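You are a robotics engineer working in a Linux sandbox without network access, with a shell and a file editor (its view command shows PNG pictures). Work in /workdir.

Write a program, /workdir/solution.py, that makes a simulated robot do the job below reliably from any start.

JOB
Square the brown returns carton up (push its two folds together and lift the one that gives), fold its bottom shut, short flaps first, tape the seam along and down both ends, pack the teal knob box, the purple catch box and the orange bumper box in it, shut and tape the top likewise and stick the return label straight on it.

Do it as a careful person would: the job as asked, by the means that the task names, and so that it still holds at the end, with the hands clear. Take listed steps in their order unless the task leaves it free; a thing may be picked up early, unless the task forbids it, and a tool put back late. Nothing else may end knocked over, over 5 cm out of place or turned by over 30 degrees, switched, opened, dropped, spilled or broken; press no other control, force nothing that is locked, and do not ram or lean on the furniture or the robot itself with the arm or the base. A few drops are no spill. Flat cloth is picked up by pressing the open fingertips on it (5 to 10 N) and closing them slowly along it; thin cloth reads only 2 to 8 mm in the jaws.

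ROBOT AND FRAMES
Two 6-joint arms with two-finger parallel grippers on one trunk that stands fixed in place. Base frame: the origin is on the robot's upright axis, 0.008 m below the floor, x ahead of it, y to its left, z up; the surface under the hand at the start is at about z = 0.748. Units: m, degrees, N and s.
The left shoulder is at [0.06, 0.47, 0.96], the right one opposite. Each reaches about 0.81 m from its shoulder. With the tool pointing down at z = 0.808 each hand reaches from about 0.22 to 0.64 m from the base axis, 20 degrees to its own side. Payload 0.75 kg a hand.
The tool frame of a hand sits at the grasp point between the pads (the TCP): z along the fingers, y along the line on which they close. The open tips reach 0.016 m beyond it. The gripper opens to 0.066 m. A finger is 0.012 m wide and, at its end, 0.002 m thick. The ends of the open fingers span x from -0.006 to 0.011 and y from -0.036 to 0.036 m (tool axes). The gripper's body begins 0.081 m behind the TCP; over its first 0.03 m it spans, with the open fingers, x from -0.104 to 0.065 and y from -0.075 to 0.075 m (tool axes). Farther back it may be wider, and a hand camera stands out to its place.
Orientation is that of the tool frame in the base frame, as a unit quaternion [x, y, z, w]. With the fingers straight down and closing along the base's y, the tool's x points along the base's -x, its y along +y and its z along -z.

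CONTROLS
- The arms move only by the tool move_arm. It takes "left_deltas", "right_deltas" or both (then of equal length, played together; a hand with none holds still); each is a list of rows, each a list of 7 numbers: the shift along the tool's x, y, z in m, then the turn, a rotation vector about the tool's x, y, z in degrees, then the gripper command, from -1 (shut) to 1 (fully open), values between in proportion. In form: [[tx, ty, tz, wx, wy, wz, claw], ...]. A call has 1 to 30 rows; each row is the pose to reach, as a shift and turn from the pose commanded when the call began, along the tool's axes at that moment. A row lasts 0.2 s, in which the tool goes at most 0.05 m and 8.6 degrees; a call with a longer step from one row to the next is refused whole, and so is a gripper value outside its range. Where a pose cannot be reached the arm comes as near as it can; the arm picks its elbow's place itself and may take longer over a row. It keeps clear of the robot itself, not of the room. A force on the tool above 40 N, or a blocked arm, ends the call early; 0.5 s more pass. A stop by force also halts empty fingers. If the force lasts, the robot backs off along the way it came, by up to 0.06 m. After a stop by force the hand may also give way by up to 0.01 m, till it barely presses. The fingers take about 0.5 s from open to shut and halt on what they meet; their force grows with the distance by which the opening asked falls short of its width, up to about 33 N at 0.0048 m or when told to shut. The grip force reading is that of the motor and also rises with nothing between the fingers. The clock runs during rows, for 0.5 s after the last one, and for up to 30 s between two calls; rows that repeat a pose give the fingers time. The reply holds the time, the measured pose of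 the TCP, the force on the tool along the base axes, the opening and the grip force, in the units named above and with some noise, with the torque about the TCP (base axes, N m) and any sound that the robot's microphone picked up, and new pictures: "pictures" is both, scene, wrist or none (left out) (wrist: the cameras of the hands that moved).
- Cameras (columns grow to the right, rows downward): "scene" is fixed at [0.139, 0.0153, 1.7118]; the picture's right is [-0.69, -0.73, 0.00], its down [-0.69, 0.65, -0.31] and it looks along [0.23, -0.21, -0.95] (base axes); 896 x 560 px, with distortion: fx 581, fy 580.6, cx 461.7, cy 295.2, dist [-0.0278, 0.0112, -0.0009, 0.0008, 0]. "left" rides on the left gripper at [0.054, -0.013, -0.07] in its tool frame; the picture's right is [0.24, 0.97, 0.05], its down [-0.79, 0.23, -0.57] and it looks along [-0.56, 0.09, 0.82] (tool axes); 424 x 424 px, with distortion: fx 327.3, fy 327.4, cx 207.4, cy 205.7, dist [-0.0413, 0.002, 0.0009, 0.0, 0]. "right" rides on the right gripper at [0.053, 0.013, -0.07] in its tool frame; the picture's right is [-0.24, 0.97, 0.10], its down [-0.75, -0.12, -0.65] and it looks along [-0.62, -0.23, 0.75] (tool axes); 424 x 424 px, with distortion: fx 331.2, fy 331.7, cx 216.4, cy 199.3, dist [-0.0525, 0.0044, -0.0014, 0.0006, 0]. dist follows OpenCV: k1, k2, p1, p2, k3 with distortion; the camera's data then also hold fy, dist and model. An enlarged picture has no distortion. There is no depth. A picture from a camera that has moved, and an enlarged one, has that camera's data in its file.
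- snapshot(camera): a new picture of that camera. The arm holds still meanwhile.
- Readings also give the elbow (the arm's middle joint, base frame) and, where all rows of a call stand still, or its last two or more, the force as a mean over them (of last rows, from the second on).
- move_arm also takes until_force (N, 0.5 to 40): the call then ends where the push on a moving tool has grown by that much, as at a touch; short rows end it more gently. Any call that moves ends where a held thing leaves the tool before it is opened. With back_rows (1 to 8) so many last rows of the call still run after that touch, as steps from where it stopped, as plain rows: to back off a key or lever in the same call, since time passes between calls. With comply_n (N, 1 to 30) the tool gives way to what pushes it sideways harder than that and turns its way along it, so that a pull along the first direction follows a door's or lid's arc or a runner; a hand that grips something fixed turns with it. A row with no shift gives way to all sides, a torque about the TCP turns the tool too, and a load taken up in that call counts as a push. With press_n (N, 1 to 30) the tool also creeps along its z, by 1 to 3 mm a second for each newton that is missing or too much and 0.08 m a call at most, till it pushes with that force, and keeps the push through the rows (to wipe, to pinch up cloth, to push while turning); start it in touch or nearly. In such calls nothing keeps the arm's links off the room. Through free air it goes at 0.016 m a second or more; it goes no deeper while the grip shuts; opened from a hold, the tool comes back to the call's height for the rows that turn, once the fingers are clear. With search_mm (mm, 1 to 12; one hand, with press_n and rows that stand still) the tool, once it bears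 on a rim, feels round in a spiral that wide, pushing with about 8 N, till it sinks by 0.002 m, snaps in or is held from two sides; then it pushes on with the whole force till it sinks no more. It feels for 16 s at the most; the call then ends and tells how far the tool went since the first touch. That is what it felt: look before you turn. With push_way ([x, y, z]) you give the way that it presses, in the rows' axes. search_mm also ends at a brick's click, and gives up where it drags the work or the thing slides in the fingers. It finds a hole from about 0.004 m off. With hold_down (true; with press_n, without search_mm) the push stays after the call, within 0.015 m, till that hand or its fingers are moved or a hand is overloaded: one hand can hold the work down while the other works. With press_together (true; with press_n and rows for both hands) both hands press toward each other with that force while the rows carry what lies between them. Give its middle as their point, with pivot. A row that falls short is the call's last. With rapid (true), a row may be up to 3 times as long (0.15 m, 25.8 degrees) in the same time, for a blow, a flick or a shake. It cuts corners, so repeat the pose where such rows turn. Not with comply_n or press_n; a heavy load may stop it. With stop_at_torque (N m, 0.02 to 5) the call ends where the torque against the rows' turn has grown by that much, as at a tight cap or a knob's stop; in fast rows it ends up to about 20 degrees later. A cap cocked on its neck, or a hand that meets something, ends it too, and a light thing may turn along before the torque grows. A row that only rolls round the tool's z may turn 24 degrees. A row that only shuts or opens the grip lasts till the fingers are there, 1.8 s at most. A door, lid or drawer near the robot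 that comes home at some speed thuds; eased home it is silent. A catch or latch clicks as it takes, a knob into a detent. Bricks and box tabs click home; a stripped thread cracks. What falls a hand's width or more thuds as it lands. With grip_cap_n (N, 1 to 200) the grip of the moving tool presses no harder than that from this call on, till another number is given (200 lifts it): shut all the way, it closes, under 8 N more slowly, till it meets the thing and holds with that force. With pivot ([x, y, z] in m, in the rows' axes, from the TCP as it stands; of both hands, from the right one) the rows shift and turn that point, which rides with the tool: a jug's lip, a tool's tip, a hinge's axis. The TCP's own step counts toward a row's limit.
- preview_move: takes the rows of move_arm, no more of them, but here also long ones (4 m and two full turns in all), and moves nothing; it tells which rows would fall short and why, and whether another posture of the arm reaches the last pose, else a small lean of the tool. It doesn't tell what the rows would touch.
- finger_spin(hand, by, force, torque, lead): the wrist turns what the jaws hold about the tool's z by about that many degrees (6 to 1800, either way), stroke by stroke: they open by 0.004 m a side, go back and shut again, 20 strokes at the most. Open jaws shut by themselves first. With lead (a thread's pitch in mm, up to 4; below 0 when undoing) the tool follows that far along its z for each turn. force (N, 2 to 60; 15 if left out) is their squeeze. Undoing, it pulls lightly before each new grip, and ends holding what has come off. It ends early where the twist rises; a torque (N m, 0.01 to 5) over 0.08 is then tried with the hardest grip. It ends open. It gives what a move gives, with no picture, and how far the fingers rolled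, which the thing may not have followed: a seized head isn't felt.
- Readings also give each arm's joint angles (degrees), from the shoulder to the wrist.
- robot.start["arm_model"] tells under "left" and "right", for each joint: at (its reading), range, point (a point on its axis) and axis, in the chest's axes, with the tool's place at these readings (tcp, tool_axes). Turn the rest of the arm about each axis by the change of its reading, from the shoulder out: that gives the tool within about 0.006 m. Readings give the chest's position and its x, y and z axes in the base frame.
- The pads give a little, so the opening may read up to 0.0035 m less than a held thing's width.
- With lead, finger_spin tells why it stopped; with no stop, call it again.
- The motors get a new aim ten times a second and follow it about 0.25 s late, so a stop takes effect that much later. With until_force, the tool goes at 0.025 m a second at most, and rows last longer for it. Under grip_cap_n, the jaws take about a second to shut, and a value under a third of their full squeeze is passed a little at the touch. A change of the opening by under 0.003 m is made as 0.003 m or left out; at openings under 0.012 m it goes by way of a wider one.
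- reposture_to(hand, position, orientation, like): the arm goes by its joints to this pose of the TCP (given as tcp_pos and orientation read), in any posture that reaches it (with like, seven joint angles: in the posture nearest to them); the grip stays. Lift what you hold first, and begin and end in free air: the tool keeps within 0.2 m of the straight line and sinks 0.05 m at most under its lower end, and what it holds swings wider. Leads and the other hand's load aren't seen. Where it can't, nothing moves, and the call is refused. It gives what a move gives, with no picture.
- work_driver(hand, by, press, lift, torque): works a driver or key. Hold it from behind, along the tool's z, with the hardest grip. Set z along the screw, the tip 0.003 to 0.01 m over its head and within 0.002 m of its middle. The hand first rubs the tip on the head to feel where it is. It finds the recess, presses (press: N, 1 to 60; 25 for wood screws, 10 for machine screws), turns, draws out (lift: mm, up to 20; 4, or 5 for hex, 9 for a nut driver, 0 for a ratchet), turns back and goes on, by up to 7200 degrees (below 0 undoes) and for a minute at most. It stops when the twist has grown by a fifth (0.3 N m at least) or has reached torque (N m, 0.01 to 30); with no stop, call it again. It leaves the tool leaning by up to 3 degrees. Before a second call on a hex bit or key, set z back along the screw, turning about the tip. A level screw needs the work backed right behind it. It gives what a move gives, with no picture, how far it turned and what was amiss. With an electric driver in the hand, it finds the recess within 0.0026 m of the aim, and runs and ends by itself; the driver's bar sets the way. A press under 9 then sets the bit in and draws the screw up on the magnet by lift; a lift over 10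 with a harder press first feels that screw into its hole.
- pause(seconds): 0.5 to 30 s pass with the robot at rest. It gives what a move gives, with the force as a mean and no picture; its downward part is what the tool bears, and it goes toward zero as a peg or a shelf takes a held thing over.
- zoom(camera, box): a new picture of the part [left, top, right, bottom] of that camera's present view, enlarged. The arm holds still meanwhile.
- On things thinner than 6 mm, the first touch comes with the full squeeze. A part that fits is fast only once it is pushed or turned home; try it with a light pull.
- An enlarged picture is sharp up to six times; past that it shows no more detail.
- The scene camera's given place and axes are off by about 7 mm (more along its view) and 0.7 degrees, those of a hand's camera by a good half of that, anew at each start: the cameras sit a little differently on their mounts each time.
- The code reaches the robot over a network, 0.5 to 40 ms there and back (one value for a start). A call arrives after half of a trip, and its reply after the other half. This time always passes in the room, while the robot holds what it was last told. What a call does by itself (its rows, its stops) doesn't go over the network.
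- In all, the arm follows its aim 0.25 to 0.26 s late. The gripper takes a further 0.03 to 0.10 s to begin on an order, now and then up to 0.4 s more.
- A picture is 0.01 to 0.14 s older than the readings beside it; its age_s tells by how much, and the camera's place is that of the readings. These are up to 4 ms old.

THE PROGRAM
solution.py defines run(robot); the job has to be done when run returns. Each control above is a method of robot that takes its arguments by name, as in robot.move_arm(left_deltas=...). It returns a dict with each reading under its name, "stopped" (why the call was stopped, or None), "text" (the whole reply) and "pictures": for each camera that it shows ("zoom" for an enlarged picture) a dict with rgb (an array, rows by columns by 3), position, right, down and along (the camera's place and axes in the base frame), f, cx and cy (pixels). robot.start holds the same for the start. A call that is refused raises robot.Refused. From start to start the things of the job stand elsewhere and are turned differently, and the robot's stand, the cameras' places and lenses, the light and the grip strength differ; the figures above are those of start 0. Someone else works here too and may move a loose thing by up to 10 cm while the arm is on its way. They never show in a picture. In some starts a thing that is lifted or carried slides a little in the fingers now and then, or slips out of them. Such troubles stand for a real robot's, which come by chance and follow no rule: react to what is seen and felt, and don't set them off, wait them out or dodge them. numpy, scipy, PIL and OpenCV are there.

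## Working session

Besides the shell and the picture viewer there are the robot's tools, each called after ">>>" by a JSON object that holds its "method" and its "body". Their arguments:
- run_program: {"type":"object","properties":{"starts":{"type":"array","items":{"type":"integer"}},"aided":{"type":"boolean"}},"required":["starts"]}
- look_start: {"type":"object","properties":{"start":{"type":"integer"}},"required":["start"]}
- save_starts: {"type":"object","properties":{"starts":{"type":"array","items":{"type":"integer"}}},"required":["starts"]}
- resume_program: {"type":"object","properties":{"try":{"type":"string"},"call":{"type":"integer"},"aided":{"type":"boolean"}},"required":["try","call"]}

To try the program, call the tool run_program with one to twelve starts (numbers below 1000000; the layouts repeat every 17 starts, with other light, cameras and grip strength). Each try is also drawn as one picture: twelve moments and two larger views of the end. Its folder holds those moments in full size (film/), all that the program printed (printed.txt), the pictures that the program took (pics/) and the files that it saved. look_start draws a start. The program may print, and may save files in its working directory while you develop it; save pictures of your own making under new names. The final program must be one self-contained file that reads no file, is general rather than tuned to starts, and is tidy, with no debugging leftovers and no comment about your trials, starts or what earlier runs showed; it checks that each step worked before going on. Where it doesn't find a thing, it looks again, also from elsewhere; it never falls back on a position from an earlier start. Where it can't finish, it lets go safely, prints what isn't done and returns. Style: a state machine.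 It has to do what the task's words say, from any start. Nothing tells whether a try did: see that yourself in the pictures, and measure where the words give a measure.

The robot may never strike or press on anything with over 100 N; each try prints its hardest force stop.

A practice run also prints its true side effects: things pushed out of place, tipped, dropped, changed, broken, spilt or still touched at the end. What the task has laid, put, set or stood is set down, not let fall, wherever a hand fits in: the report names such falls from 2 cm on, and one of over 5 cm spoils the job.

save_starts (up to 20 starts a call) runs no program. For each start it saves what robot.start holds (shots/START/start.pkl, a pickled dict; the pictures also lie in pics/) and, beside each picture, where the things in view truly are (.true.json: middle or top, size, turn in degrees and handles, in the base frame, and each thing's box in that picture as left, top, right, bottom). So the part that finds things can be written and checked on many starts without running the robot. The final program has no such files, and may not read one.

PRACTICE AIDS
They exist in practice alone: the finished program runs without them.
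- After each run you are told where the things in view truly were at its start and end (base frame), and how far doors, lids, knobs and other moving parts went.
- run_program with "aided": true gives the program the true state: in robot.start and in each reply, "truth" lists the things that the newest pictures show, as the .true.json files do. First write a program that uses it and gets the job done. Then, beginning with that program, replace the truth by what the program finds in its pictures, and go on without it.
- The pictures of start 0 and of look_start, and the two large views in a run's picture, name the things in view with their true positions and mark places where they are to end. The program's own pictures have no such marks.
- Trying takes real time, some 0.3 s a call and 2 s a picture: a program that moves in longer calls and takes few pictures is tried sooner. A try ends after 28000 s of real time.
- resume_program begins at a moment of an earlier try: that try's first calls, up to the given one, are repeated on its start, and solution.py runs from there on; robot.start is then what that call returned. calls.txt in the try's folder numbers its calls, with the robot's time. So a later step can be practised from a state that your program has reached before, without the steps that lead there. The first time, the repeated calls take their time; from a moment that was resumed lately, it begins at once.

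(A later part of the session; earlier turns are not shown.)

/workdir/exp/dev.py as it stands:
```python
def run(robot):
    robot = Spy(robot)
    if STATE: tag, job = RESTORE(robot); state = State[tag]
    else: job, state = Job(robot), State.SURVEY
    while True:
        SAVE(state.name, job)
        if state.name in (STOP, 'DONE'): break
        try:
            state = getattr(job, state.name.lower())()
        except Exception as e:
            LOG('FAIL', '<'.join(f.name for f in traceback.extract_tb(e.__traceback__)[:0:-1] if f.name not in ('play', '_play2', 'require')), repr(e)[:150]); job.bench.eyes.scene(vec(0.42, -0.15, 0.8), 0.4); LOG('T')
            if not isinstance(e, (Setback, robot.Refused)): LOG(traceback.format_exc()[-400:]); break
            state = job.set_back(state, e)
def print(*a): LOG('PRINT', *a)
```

```bash
cd /workdir && ls && wc -l src/*.py exp/dev.py && cat B build.sh dry.sh
```

```text
B
L
P
__pycache__
_e.py
build.sh
cache
dry.py
dry.sh
ed.py
exp
last.sh
mk.sh
mont.py
off.py
pics
runs
shots
sim.py
solution.py
src
start0
v
   156 src/dev0.py
    76 src/harness.py
   203 src/p1_geometry.py
   357 src/p2_motion.py
   210 src/p3_cameras.py
   151 src/p4_fitting.py
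   192 src/p5_things.py
   330 src/p6_bench.py
   341 src/p7_carton.py
   128 src/p8_boxes.py
   153 src/p9_tape.py
    42 src/p9b_label.py
   184 src/p9c_job.py
    10 src/q_run.py
    14 exp/dev.py
  2547 total
#!/bin/bash
cd /workdir; (python3 _e.py && echo > _e.py && ./build.sh "$@" && echo built) || echo "broken (" > solution.py
#!/bin/bash
# build.sh STOPSTATE [state.pkl] [extra.py] -> solution.py (dev)
cd /workdir; cat src/p?_*.py src/p9?_*.py src/harness.py > solution.py
python3 -c "
import sys,zlib,base64
print('STATE =', repr(base64.b64encode(zlib.compress(open(sys.argv[1],'rb').read()))) if len(sys.argv)>1 and sys.argv[1]!='-' else None)" $2 >> solution.py
echo "STOP = '$1'" >> solution.py
cat exp/dev.py $3 >> solution.py; python3 -m py_compile solution.py
#!/bin/bash
cd /workdir; export OMP_NUM_THREADS=1 OPENBLAS_NUM_THREADS=1; L=${1:-LAYS}
python3 dry.py "$L[0::2]" > /tmp/o0 2>&1 & python3 dry.py "$L[1::2]" > /tmp/o1 2>&1; wait; cat /tmp/o0 /tmp/o1 | cut -c1-260
```

```bash
cd /workdir && cat src/p1*.py src/p2*.py
```

```text
"""Erects, tapes, packs and labels the returns carton with two arms.

Lengths are in metres, angles in degrees and forces in newtons, all in the base frame.
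A hand's pose is (place of its fingertips, rotation matrix); a waypoint adds the claw command.
"""
import enum
import functools
import itertools
import math
from collections import Counter, namedtuple

import cv2
import numpy as np
from scipy.optimize import least_squares
from scipy.sparse import coo_matrix
from scipy.sparse.csgraph import connected_components, dijkstra
from scipy.spatial.transform import Rotation


class Setback(Exception):
    """A step did not have the effect that it should have."""


# ---------------------------------------------------------------- geometry

X, Y, Z = np.eye(3)
Slab = namedtuple("Slab", "centre axes half")


def vec(*values):
    return np.array(values, float)


def unit(v):
    return v / np.linalg.norm(v, axis=-1, keepdims=True)


def sin(angle):
    return np.sin(np.radians(angle))


def cos(angle):
    return np.cos(np.radians(angle))


def wrap(angle, period=360):
    return (angle + period / 2) % period - period / 2


def heading(azimuth):
    return vec(cos(azimuth), sin(azimuth), 0)


def azimuth_of(v):
    return math.degrees(math.atan2(v[1], v[0]))


def turn(axis, angle):
    """Rotation about the x (0), y (1) or z (2) axis; an array of angles gives a stack."""
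    i, j = (axis + 1) % 3, (axis + 2) % 3
    matrix = np.zeros(np.shape(angle) + (3, 3))
    matrix[..., axis, axis] = 1
    matrix[..., i, i] = matrix[..., j, j] = cos(angle)
    matrix[..., j, i] = sin(angle)
    matrix[..., i, j] = -matrix[..., j, i]
    return matrix


def to_vector(matrix):
    return Rotation.from_matrix(matrix).as_rotvec(degrees=True)


def to_matrix(vector):
    return Rotation.from_rotvec(vector, degrees=True).as_matrix()


def angle_between(first, second):
    return math.degrees(math.acos(np.clip((np.sum(first * second) - 1) / 2, -1, 1)))


def aim(azimuth, pitch, roll=0):
    """Fingers toward an azimuth, `pitch` below level; without roll they close horizontally."""
    return turn(2, azimuth) @ turn(1, 90 + pitch) @ turn(2, roll)


def frame(along, closing):
    """Fingers along one direction, closing as nearly as possible along another."""
    z = unit(along)
    y = unit(closing - z * (closing @ z))
    return np.column_stack([np.cross(y, z), y, z])


def distance_to(slab, points):
    """Signed distance from points to a slab."""
    beyond = np.abs((points - slab.centre) @ slab.axes) - slab.half
    return np.linalg.norm(np.maximum(beyond, 0), axis=-1) + np.minimum(beyond.max(-1), 0)


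# ---------------------------------------------------------------- arm model

LEFT, RIGHT = HANDS = ("left", "right")
SHOULDER = {LEFT: vec(0.06, 0.47, 0.96), RIGHT: vec(0.06, -0.47, 0.96)}
MIRROR = {LEFT: vec(-1, 1, 1, -1, 1, -1), RIGHT: np.ones(6)}
UPPER_ARM = vec(0.05955, 0, 0.3)
FOREARM = 0.3
HAND_LENGTH = 0.2157
TIPS_PAST_TCP = 0.016
PAD_MIDDLE = vec(0.003, 0, 0)
CAMERA_PLACE = vec(0.054, 0, -0.086)
JOINT_LOW = vec(-170, -100, 42, -174, -102, -174)
JOINT_HIGH = vec(170, 68, 172, 174, 123, 174)
JOINT_STIFFNESS = vec(70, 265, 227, 78, 37, 10.4)  # N m per radian
SHOULDER_PLATE = Slab(vec(-0.12, 0, 0.73), np.eye(3), vec(0.3, 0.62, 0.105))

# Balls (x, y, z, radius) that cover the hand, in its axes and from its fingertips.
FINGER_BALLS = np.array([(0.002, 0.002, -0.007, 0.007), (0, 0.007, -0.024, 0.012),
                         (0, 0.012, -0.046, 0.018), (0, 0.012, -0.072, 0.026)])
BODY_BALLS = np.array([(0, y, -0.106, 0.026) for y in (-0.053, -0.02, 0.02, 0.053)]
                      + [(0, 0, z, 0.038) for z in (-0.145, -0.18, -0.216)]
                      + [(0.05, 0, -0.098, 0.022), (-0.05, 0, -0.145, 0.028),
                         (-0.098, 0, -0.138, 0.035)])
NO_BALLS = np.zeros((0, 4))


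def chain(hand, q):
    """Elbow, wrist, forearm axes and hand axes for joint angles (or a stack of them)."""
    base = turn(2, q[..., 0])
    elbow = SHOULDER[hand] + base @ turn(1, q[..., 1]) @ UPPER_ARM
    forearm = base @ turn(1, q[..., 1] + q[..., 2] - 90)
    axes = forearm @ turn(0, q[..., 3]) @ turn(1, q[..., 4]) @ turn(0, q[..., 5]) @ turn(1, 90)
    return elbow, elbow + FOREARM * forearm[..., 0], forearm, axes


def forward(hand, q):
    _, wrist, _, axes = chain(hand, q)
    return wrist + HAND_LENGTH * axes[..., 2], axes


def inverse(hand, place, axes):
    """Joint angles for a pose; out of reach, those of the stretched arm."""
    wrist = place - HAND_LENGTH * axes[:, 2] - SHOULDER[hand]
    upper, span = np.linalg.norm(UPPER_ARM), np.linalg.norm(wrist)
    kink = math.degrees(math.atan2(UPPER_ARM[0], UPPER_ARM[2]))

    def corner(a, b, opposite):
        return math.degrees(math.acos(np.clip((a * a + b * b - opposite ** 2) / (2 * a * b), -1, 1)))

    waist = azimuth_of(wrist)
    shoulder = math.degrees(math.acos(wrist[2] / span)) - corner(upper, span, FOREARM) - kink
    elbow = 180 - corner(upper, FOREARM, span) + kink
    rest = (turn(2, waist) @ turn(1, shoulder + elbow - 90)).T @ axes @ turn(1, -90)
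    wrist_angles = np.degrees([math.atan2(rest[1, 0], -rest[2, 0]),
                               math.acos(np.clip(rest[0, 0], -1, 1)),
                               math.atan2(rest[0, 1], rest[0, 2])])
    return vec(waist, shoulder, elbow, *wrist_angles)


def other_wrist(q):
    """The joint angles that give the same pose with the wrist bent the other way."""
    return wrap(q * (1, 1, 1, 1, -1, 1) + (0, 0, 0, 180, 0, 180))


def nearest(q, like):
    ways = like + wrap(np.array([q, other_wrist(q)]) - like)
    return ways[abs(ways - like).sum(1).argmin()]


def deflection(hand, q, point, force):
    """How far the soft joints must be aimed beyond q to exert a force at a point."""
    elbow, wrist, forearm, axes = chain(hand, q)
    directions = np.array([Z, forearm[:, 1], forearm[:, 1], forearm[:, 0],
                           forearm @ turn(0, q[3]) @ Y, axes[:, 2]])
    origins = np.array([SHOULDER[hand], SHOULDER[hand], elbow, wrist, wrist, wrist])
    return np.degrees(np.cross(directions, point - origins) @ force / JOINT_STIFFNESS)


def friction_lead(q, sense):
    """How far the joints must be aimed beyond q against their sag and friction."""
    forearm = turn(1, q[1] + q[2] - 90) @ turn(0, q[3])
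    fingers = forearm @ turn(1, q[4]) @ X
    hand = 0.15 * np.cross(Z, fingers)
    elbow = 0.6 * forearm[0, 0] + 0.15 * fingers[0]
    load = vec(0, sin(q[1] + 11.2) + elbow, elbow, hand @ forearm[:, 0], hand @ forearm[:, 1], 0)
    friction = vec(0.13, 0.15, 0.25, 0.27, 0.3, 0.19) + vec(0, 0.61, 0.42, 0, 0, 0) * abs(load)
    return sense * friction - vec(0, 0.94, 0.66, 3.3, 2.3, 0) * load


def hand_balls(claw):
    finger = FINGER_BALLS + vec(0, 0.0165 * (claw + 1), 0, 0)
    return np.vstack([finger, finger * vec(1, -1, 1, 1), BODY_BALLS])


def arm_balls(hand, q, claw, cargo=NO_BALLS):
    """Centres and radii of balls that cover an arm and what it holds."""
    elbow, wrist, _, axes = chain(hand, q)
    elbow, wrist = elbow[..., None, :], wrist[..., None, :]
    local = np.vstack([hand_balls(claw), cargo])
    share = np.linspace(0, 0.85, 6)[:, None]
    centres = [wrist + (local[:, :3] + HAND_LENGTH * Z) @ np.swapaxes(axes, -1, -2),
               elbow + share * (wrist - elbow), elbow + share * (SHOULDER[hand] - elbow)]
    return np.concatenate(centres, -2), np.r_[local[:, 3], [0.042] * 6, [0.06] * 6]


# ---------------------------------------------------------------- motion

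ROW_TIME = 0.2
JOINT_STEP = vec(5, 4.5, 6, 10, 8, 10)  # degrees per row through free air
SAFE_GAP = 0.03
MOST_LAG = 0.045  # a hand that trails its command by much more counts as blocked
NOUGHT = np.zeros(3)
OPEN, SHUT = 1.0, -1.0

# Where a hand's fingertips are to be, how it is turned, its claw, the force that it exerts and,
# where that matters, the sign of its wrist's bend.
Waypoint = namedtuple("Waypoint", "place axes claw force bend", defaults=[NOUGHT, 0])

# What a hand holds: its name, width and weight and, in the hand's axes, its covering balls, its centre
# of mass, the point with which it presses and a direction that must not come to point downward.
Cargo = namedtuple("Cargo", "name width weight balls centre nose upside", defaults=[NOUGHT] * 3)
EMPTY = Cargo(None, 0, 0, NO_BALLS)


def require(condition, trouble):
    if not condition:
        raise Setback(trouble)


def moved(waypoint, by):
    """The waypoint shifted and relieved of its force."""
    return Waypoint(waypoint.place + by, waypoint.axes, waypoint.claw)


def line(start, end, count):
    """Evenly spaced waypoints after `start` and up to `end`."""
    shares = np.arange(1, count + 1)[:, None] / count
    turns = start.axes @ to_matrix(shares * to_vector(start.axes.T @ end.axes))
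    return [Waypoint(start.place + share * (end.place - start.place), axes, end.claw,
                     start.force + share * (end.force - start.force)) for share, axes in zip(shares, turns)]


def rows_needed(start, end, speed):
    return math.ceil(max(np.linalg.norm(end.place - start.place) / (speed * ROW_TIME),
                         np.linalg.norm(end.force - start.force) / 2, angle_between(start.axes, end.axes) / 6, 1))


def rows_apart(q, other_q):
    return np.linalg.norm((q - other_q) / JOINT_STEP, axis=-1)


def joint_line(start, end):
    return np.linspace(start, end, int(2 * rows_apart(start, end)) + 2)


def claw_for(opening):
    return min(opening / 0.033 - 1, OPEN)


class Arm:
    """One arm: its calibration, what it was last told and what it holds."""

    def __init__(self, hand):
        self.hand = hand
        self.offset = np.zeros(6)  # true joint angles less the read ones
        self.mount = np.zeros(6)  # shift and turn of its camera from the stated place
        self.sense = np.zeros(6)  # the way each joint last moved
        self.claw, self.force = OPEN, NOUGHT
        self.cargo = EMPTY
        self.q = None  # true joint angles that it is meant to have
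        self.sent = None  # TCP pose that the robot holds as its command

    @property
    def pose(self):
        return forward(self.hand, self.q)

    @property
    def waypoint(self):
        return Waypoint(*self.pose, self.claw, self.force)

    def margin(self, q):
        """Degrees left to the nearest joint limit."""
        read = q - self.offset
        return np.minimum(read - JOINT_LOW, JOINT_HIGH - read).min(-1)

    def follow(self, q, path):
        """The joint angles at each of some closely spaced waypoints, going on from q."""
        return [q := nearest(inverse(self.hand, waypoint.place, waypoint.axes), q) for waypoint in path]

    def postures(self, path):
        """The joint angles at each waypoint, with the wrist bent the way that suits the whole path."""
        q = [inverse(self.hand, path[0].place, path[0].axes)]
        for start, end in zip(path, path[1:]):
            q += self.follow(q[-1], [end])
            if abs(q[-1][3] - q[-2][3]) > 30 or q[-1][4] * q[-2][4] < 0:
                q[-1] = self.follow(q[-2], line(start, end, rows_needed(start, end, 0.07)))[-1]
        q = np.array(q)
        other = other_wrist(q[0]) + (q - q[0]) * (1, 1, 1, 1, -1, 1)
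        if path[0].bend:
            return q if path[0].bend > 0 else other
        return max(q, other, key=lambda way: min(self.margin(way).min(), 30) - abs(way[0] - self.q).sum() / 60)

    def balls(self, q=None, claw=None):
        return arm_balls(self.hand, self.q if q is None else q,
                         self.claw if claw is None else claw, self.cargo.balls)

    def strained(self):
        """The joint angles to aim at, so that the soft joints bear the cargo and exert the force."""
        place, axes = self.pose
        return (self.q + deflection(self.hand, self.q, place + axes @ self.cargo.centre, self.cargo.weight * Z)
                + deflection(self.hand, self.q, place + axes @ self.cargo.nose, self.force))

    def rows(self, steps):
        """Rows for move_arm that bring the arm truly to each (q, claw, force) in turn."""
        origin, origin_axes = self.sent
        rows = []
        for step in steps:
            before = self.strained()
            self.q, self.claw, self.force = step
            self.sense = np.clip(self.sense + (self.strained() - before) / 0.3, -1, 1)
            place, axes = forward(self.hand, self.strained() + friction_lead(self.q, self.sense) - self.offset)
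            self.sent = place - TIPS_PAST_TCP * axes[:, 2], axes
            shift = (self.sent[0] - origin) @ origin_axes
            rows.append([float(v) for v in (*shift, *to_vector(origin_axes.T @ axes), self.claw)])
        return rows


class Mover:
    """Moves both arms, along straight lines or on planned paths round the known obstacles."""

    def __init__(self, robot):
        self.robot = robot
        self.reading = robot.start
        self.arms = {hand: Arm(hand) for hand in HANDS}
        self.obstacles = {"shoulder plate": [SHOULDER_PLATE]}
        self.sounds = []

    def read_pose(self, hand):
        axes = Rotation.from_quat(self.reading[hand + "_orientation"]).as_matrix()
        return vec(*self.reading[hand + "_tcp_pos"]), axes

    def read_joints(self, hand):
        place, axes = self.read_pose(hand)
        return nearest(inverse(hand, place + TIPS_PAST_TCP * axes[:, 2], axes),
                       MIRROR[hand] * np.delete(self.reading[hand + "_joint angles"], 2))

    def true_joints(self, hand):
        return self.read_joints(hand) + self.arms[hand].offset

    def true_pose(self, hand):
        return forward(hand, self.true_joints(hand))

    def error(self, hand):
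        return self.true_pose(hand)[0] - self.arms[hand].pose[0]

    def closing_in(self):
        """How much nearer to each other the hands are than their waypoints."""
        return (self.error(LEFT) - self.error(RIGHT)) @ unit(self.arms[RIGHT].pose[0] - self.arms[LEFT].pose[0])

    def opening(self, hand):
        return self.reading[hand + "_gripper_width"]

    def empty(self, hands):
        return [hand for hand in hands if self.arms[hand].cargo is EMPTY]

    def holding(self, hand):
        width = self.arms[hand].cargo.width
        return width - min(0.006, 0.7 * width) <= self.opening(hand) < width + 0.006

    def check_hold(self, hand):
        require(self.holding(hand), f"the {self.arms[hand].cargo.name} is not in the fingers")

    def adopt(self, hand):
        """Takes the measured pose as the commanded one, as the robot does after a stop."""
        arm = self.arms[hand]
        arm.sent, arm.q = self.read_pose(hand), self.true_joints(hand)
        arm.sense, arm.force = np.zeros(6), NOUGHT

    def anchor(self, hand):
        """Commands the present pose outright, so that later rows have a known origin."""
        self.adopt(hand)
        self.reading = self.robot.reposture_to(
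            hand=hand, position=list(self.reading[hand + "_tcp_pos"]),
            orientation=list(self.reading[hand + "_orientation"]),
            like=list(self.reading[hand + "_joint angles"]))

    def play(self, steps, hold=1, **options):
        """Plays a list of (q, claw, force) for each hand named, one row apiece."""
        length = max(map(len, steps.values())) + hold
        steps = {hand: s + s[-1:] * (length - len(s)) for hand, s in steps.items()}
        for first in range(0, length, 30):
            rows = {hand + "_deltas": self.arms[hand].rows(s[first:first + 30])
                    for hand, s in steps.items()}
            self.reading = self.robot.move_arm(**rows, **options)
            self.sounds += str(self.reading.get("heard") or "").replace(",", " ").split()
            if self.reading["stopped"]:
                for hand in steps:
                    self.adopt(hand)
                raise Setback(f"the move was stopped: {self.reading['stopped']}")
            if any("out of reach" in key for key in self.reading):
                for hand in steps:
                    self.anchor(hand)
                raise Setback("a move fell short")
        for hand in steps:
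            self.arms[hand].q = nearest(self.arms[hand].q, self.true_joints(hand))

    def go(self, speed=0.12, hold=1, **paths):
        """Takes each hand named along straight lines through its waypoints, in step."""
        lines = {hand: [self.arms[hand].waypoint] for hand in paths}
        for ends in zip(*paths.values()):
            count = max(rows_needed(lines[hand][-1], end, speed) for hand, end in zip(paths, ends))
            for hand, end in zip(paths, ends):
                lines[hand] += line(lines[hand][-1], end, count)
        joints = {hand: np.array(self.arms[hand].follow(self.arms[hand].q, lines[hand])) for hand in paths}
        splits = np.ceil(np.max([abs(np.diff(q, axis=0)).max(1) for q in joints.values()], axis=0) / 10 + 1e-6)
        steps = {}
        for hand, q in joints.items():
            margins = self.arms[hand].margin(q)
            if margins.min() < min(margins[0] - 0.5, 0):
                LOG("reach", hand, q[margins.argmin()], margins.argmin(), len(q))
                raise Setback(f"a move is beyond the {hand} arm's reach")
            steps[hand] = [(part, waypoint.claw, waypoint.force)
                           for start, end, waypoint, split in zip(q, q[1:], lines[hand][1:], splits)
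                           for part in np.linspace(start, end, int(split) + 1)[1:]]
        self.play(steps, hold)

    def shift(self, speed=0.12, hold=1, **shifts):
        self.go(speed, hold, **{hand: [moved(self.arms[hand].waypoint, by)] for hand, by in shifts.items()})

    def bear(self, hand, force, corrections):
        """Presses on a surface at the hand, feeling for it so many times; returns how far off it was."""
        start, way, off = self.arms[hand].waypoint, unit(force), NOUGHT
        while True:
            self.go(0.04, 1, **{hand: [moved(start, off)._replace(force=force)]})
            miss = self.error(hand) @ way
            LOG("  bear", miss)
            if abs(miss) < 0.003 or not corrections:
                return off
            off, corrections = off + miss * way, corrections - 1

    def let_down(self, hands):
        """Lowers hands until what they hold rests on something."""
        for _ in range(30):
            starts = {hand: self.arms[hand].waypoint for hand in hands}
            self.go(0.06, **{hand: [start._replace(place=start.place - 0.01 * Z)] for hand, start in starts.items()})
            if np.mean([self.error(hand)[2] for hand in hands]) > 0.007:
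                break
        for hand in hands:
            self.arms[hand].cargo = EMPTY

    def change_wrist(self, hand, path):
        """Goes to the start of a path through the straight wrist, the cargo's nose taking the shortest way."""
        arm = self.arms[hand]

        def nose(q):
            place, axes = forward(hand, q)
            return place + axes @ arm.cargo.nose

        route = joint_line(arm.q, arm.postures(path)[0])
        for q, target in zip(route, np.linspace(nose(route[0]), nose(route[-1]), len(route))):
            q[:3] = least_squares(lambda upper: nose(np.r_[upper, q[3:]]) - target, q[:3]).x
        self.play({hand: [(q, arm.claw, NOUGHT) for q in route]})

    def grip(self, hand, claw, hold=3, **options):
        self.play({hand: [(self.arms[hand].q, claw, self.arms[hand].force)]}, hold, **options)

    def wait(self, seconds):
        self.reading = self.robot.pause(seconds=seconds)

    def clearance(self, hand, q, claw=None, ignore=(), other_q=None):
        """Least gap to the obstacles, and to the other arm unless "arm" is to be ignored."""
        centres, radii = self.arms[hand].balls(q, claw)
        gaps = [(distance_to(slab, centres) - radii).min(-1)
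                for name, slabs in self.obstacles.items() if name not in ignore for slab in slabs]
        column = Slab(SHOULDER[hand] - 0.06 * Z, np.eye(3), vec(0.06, 0.06, 0.1))
        gaps.append((distance_to(column, centres) - radii)[..., :-12].min(-1))
        if "arm" not in ignore:
            others, other_radii = self.arms[LEFT if hand == RIGHT else RIGHT].balls(other_q)
            apart = np.linalg.norm(centres[..., None, :] - others[..., None, :, :], axis=-1)
            gaps.append((apart - radii[:, None] - other_radii).min((-1, -2)))
        return np.min(gaps, axis=0)

    def ease(self, hand, path, ignore=()):
        """How easily a hand passes through waypoints: 1 with ample room, below 0 not at all."""
        q = self.arms[hand].postures(path)
        gaps = self.clearance(hand, q, max(waypoint.claw for waypoint in path), ("arm", *ignore))
        return min((self.arms[hand].margin(q).min() - 1) / 8, (q[:, 2].min() - 48) / 12,
                   0.45 + abs(q[:, 4]).min() / 50, gaps.min() / 0.015, 1)

    def plan(self, hand, goal, claw, other_q):
        """Joint angles, row by row, of a free route: random trees grown from both ends, then pulled taut."""
        arm = self.arms[hand]
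        ends = np.array([arm.q, goal])
        end_gaps = self.clearance(hand, ends, claw, other_q=other_q) - 0.004
        random = np.random.default_rng(0)

        def reached(start, end):
            way = joint_line(start, end)
            wanted = np.minimum((end_gaps + 0.004 * rows_apart(way[:, None], ends)).min(1), SAFE_GAP)
            free = self.clearance(hand, way, claw, other_q=other_q) > wanted
            free &= (forward(hand, way)[1] @ arm.cargo.upside)[:, 2] > -0.2
            return end if free.all() else way[max(free.argmin() - 2, 0)]

        def grown(tree, target):
            route = min(tree, key=lambda route: rows_apart(route[-1], target))
            tree.append(route + [reached(route[-1], target)])
            return tree[-1][-1]

        trees, target = ([[arm.q]], [[goal]]), goal
        for attempt in range(1, 500):
            meeting = grown(trees[1 - attempt % 2], target)
            if grown(trees[attempt % 2], meeting) is meeting:
                break
            spread = min(1 + attempt / 8, 7)
            target = arm.q + np.clip(random.uniform(-0.3, 1.3), 0, 1) * (goal - arm.q)
            target += random.normal(size=6) * random.uniform(0, spread) * JOINT_STEP
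            target[1] -= random.uniform(0, 8 * spread)
            target = target.clip(JOINT_LOW + 8, JOINT_HIGH - 8)
        else:
            raise Setback(f"there is no free path for the {hand} arm")
        corners = trees[0][-1] + trees[1][-1][-2::-1]
        route = np.vstack([joint_line(a, b) for a, b in zip(corners, corners[1:])])
        for _ in range(60 * (attempt > 1)):
            first, last = np.sort(random.integers(-4, len(route) + 4, 2)).clip(0, len(route) - 1)
            if (reached(route[first], route[last]) == route[last]).all():
                route = np.vstack([route[:first], joint_line(route[first], route[last]), route[last + 1:]])
        return self.paced(hand, route)

    @staticmethod
    def paced(hand, q):
        """Spreads rows over a path in joint space, easing in and out."""
        places, axes = forward(hand, q)
        effort = np.max([np.linalg.norm(np.diff(places, axis=0), axis=1) / 0.036,
                         [angle_between(a, b) / 6.5 for a, b in zip(axes, axes[1:])],
                         abs(np.diff(q, axis=0) / JOINT_STEP).max(1)], axis=0)
        done = np.r_[0, np.cumsum(effort + 1e-9)]
        pace = np.r_[0.4, np.ones(math.ceil(done[-1]) - 1), 0.5, 0.2]
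        marks = np.cumsum(pace) / pace.sum() * done[-1]
        return np.column_stack([np.interp(marks, done, joint) for joint in q.T])

    def travel(self, hold=1, **paths):
        """Takes each hand named to the start of its path on a free route; both at once where that is safe."""
        routes = {}
        for hand, path in paths.items():
            arm = self.arms[hand]
            goal = arm.postures(path)[0]
            if arm.margin(goal) < 0:
                LOG("reach", hand, goal)
                raise Setback(f"a place is beyond the {hand} arm's reach")
            other_q = next(iter(routes.values()))[-1] if routes else None
            routes[hand] = self.plan(hand, goal, max(path[0].claw, arm.claw), other_q)
        steps = {hand: [(q, paths[hand][0].claw, NOUGHT) for q in route] for hand, route in routes.items()}
        if len(routes) == 2:
            rows = np.arange(max(map(len, routes.values())))
            left, right = (routes[hand].take(rows, axis=0, mode="clip") for hand in HANDS)
            gaps = self.clearance(LEFT, left, ignore=self.obstacles, other_q=right)
            if gaps.min() < min(SAFE_GAP, gaps[0], gaps[-1]):
                first = next(iter(paths))
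                self.play({first: steps.pop(first)}, 0)
        self.play(steps, hold)
```

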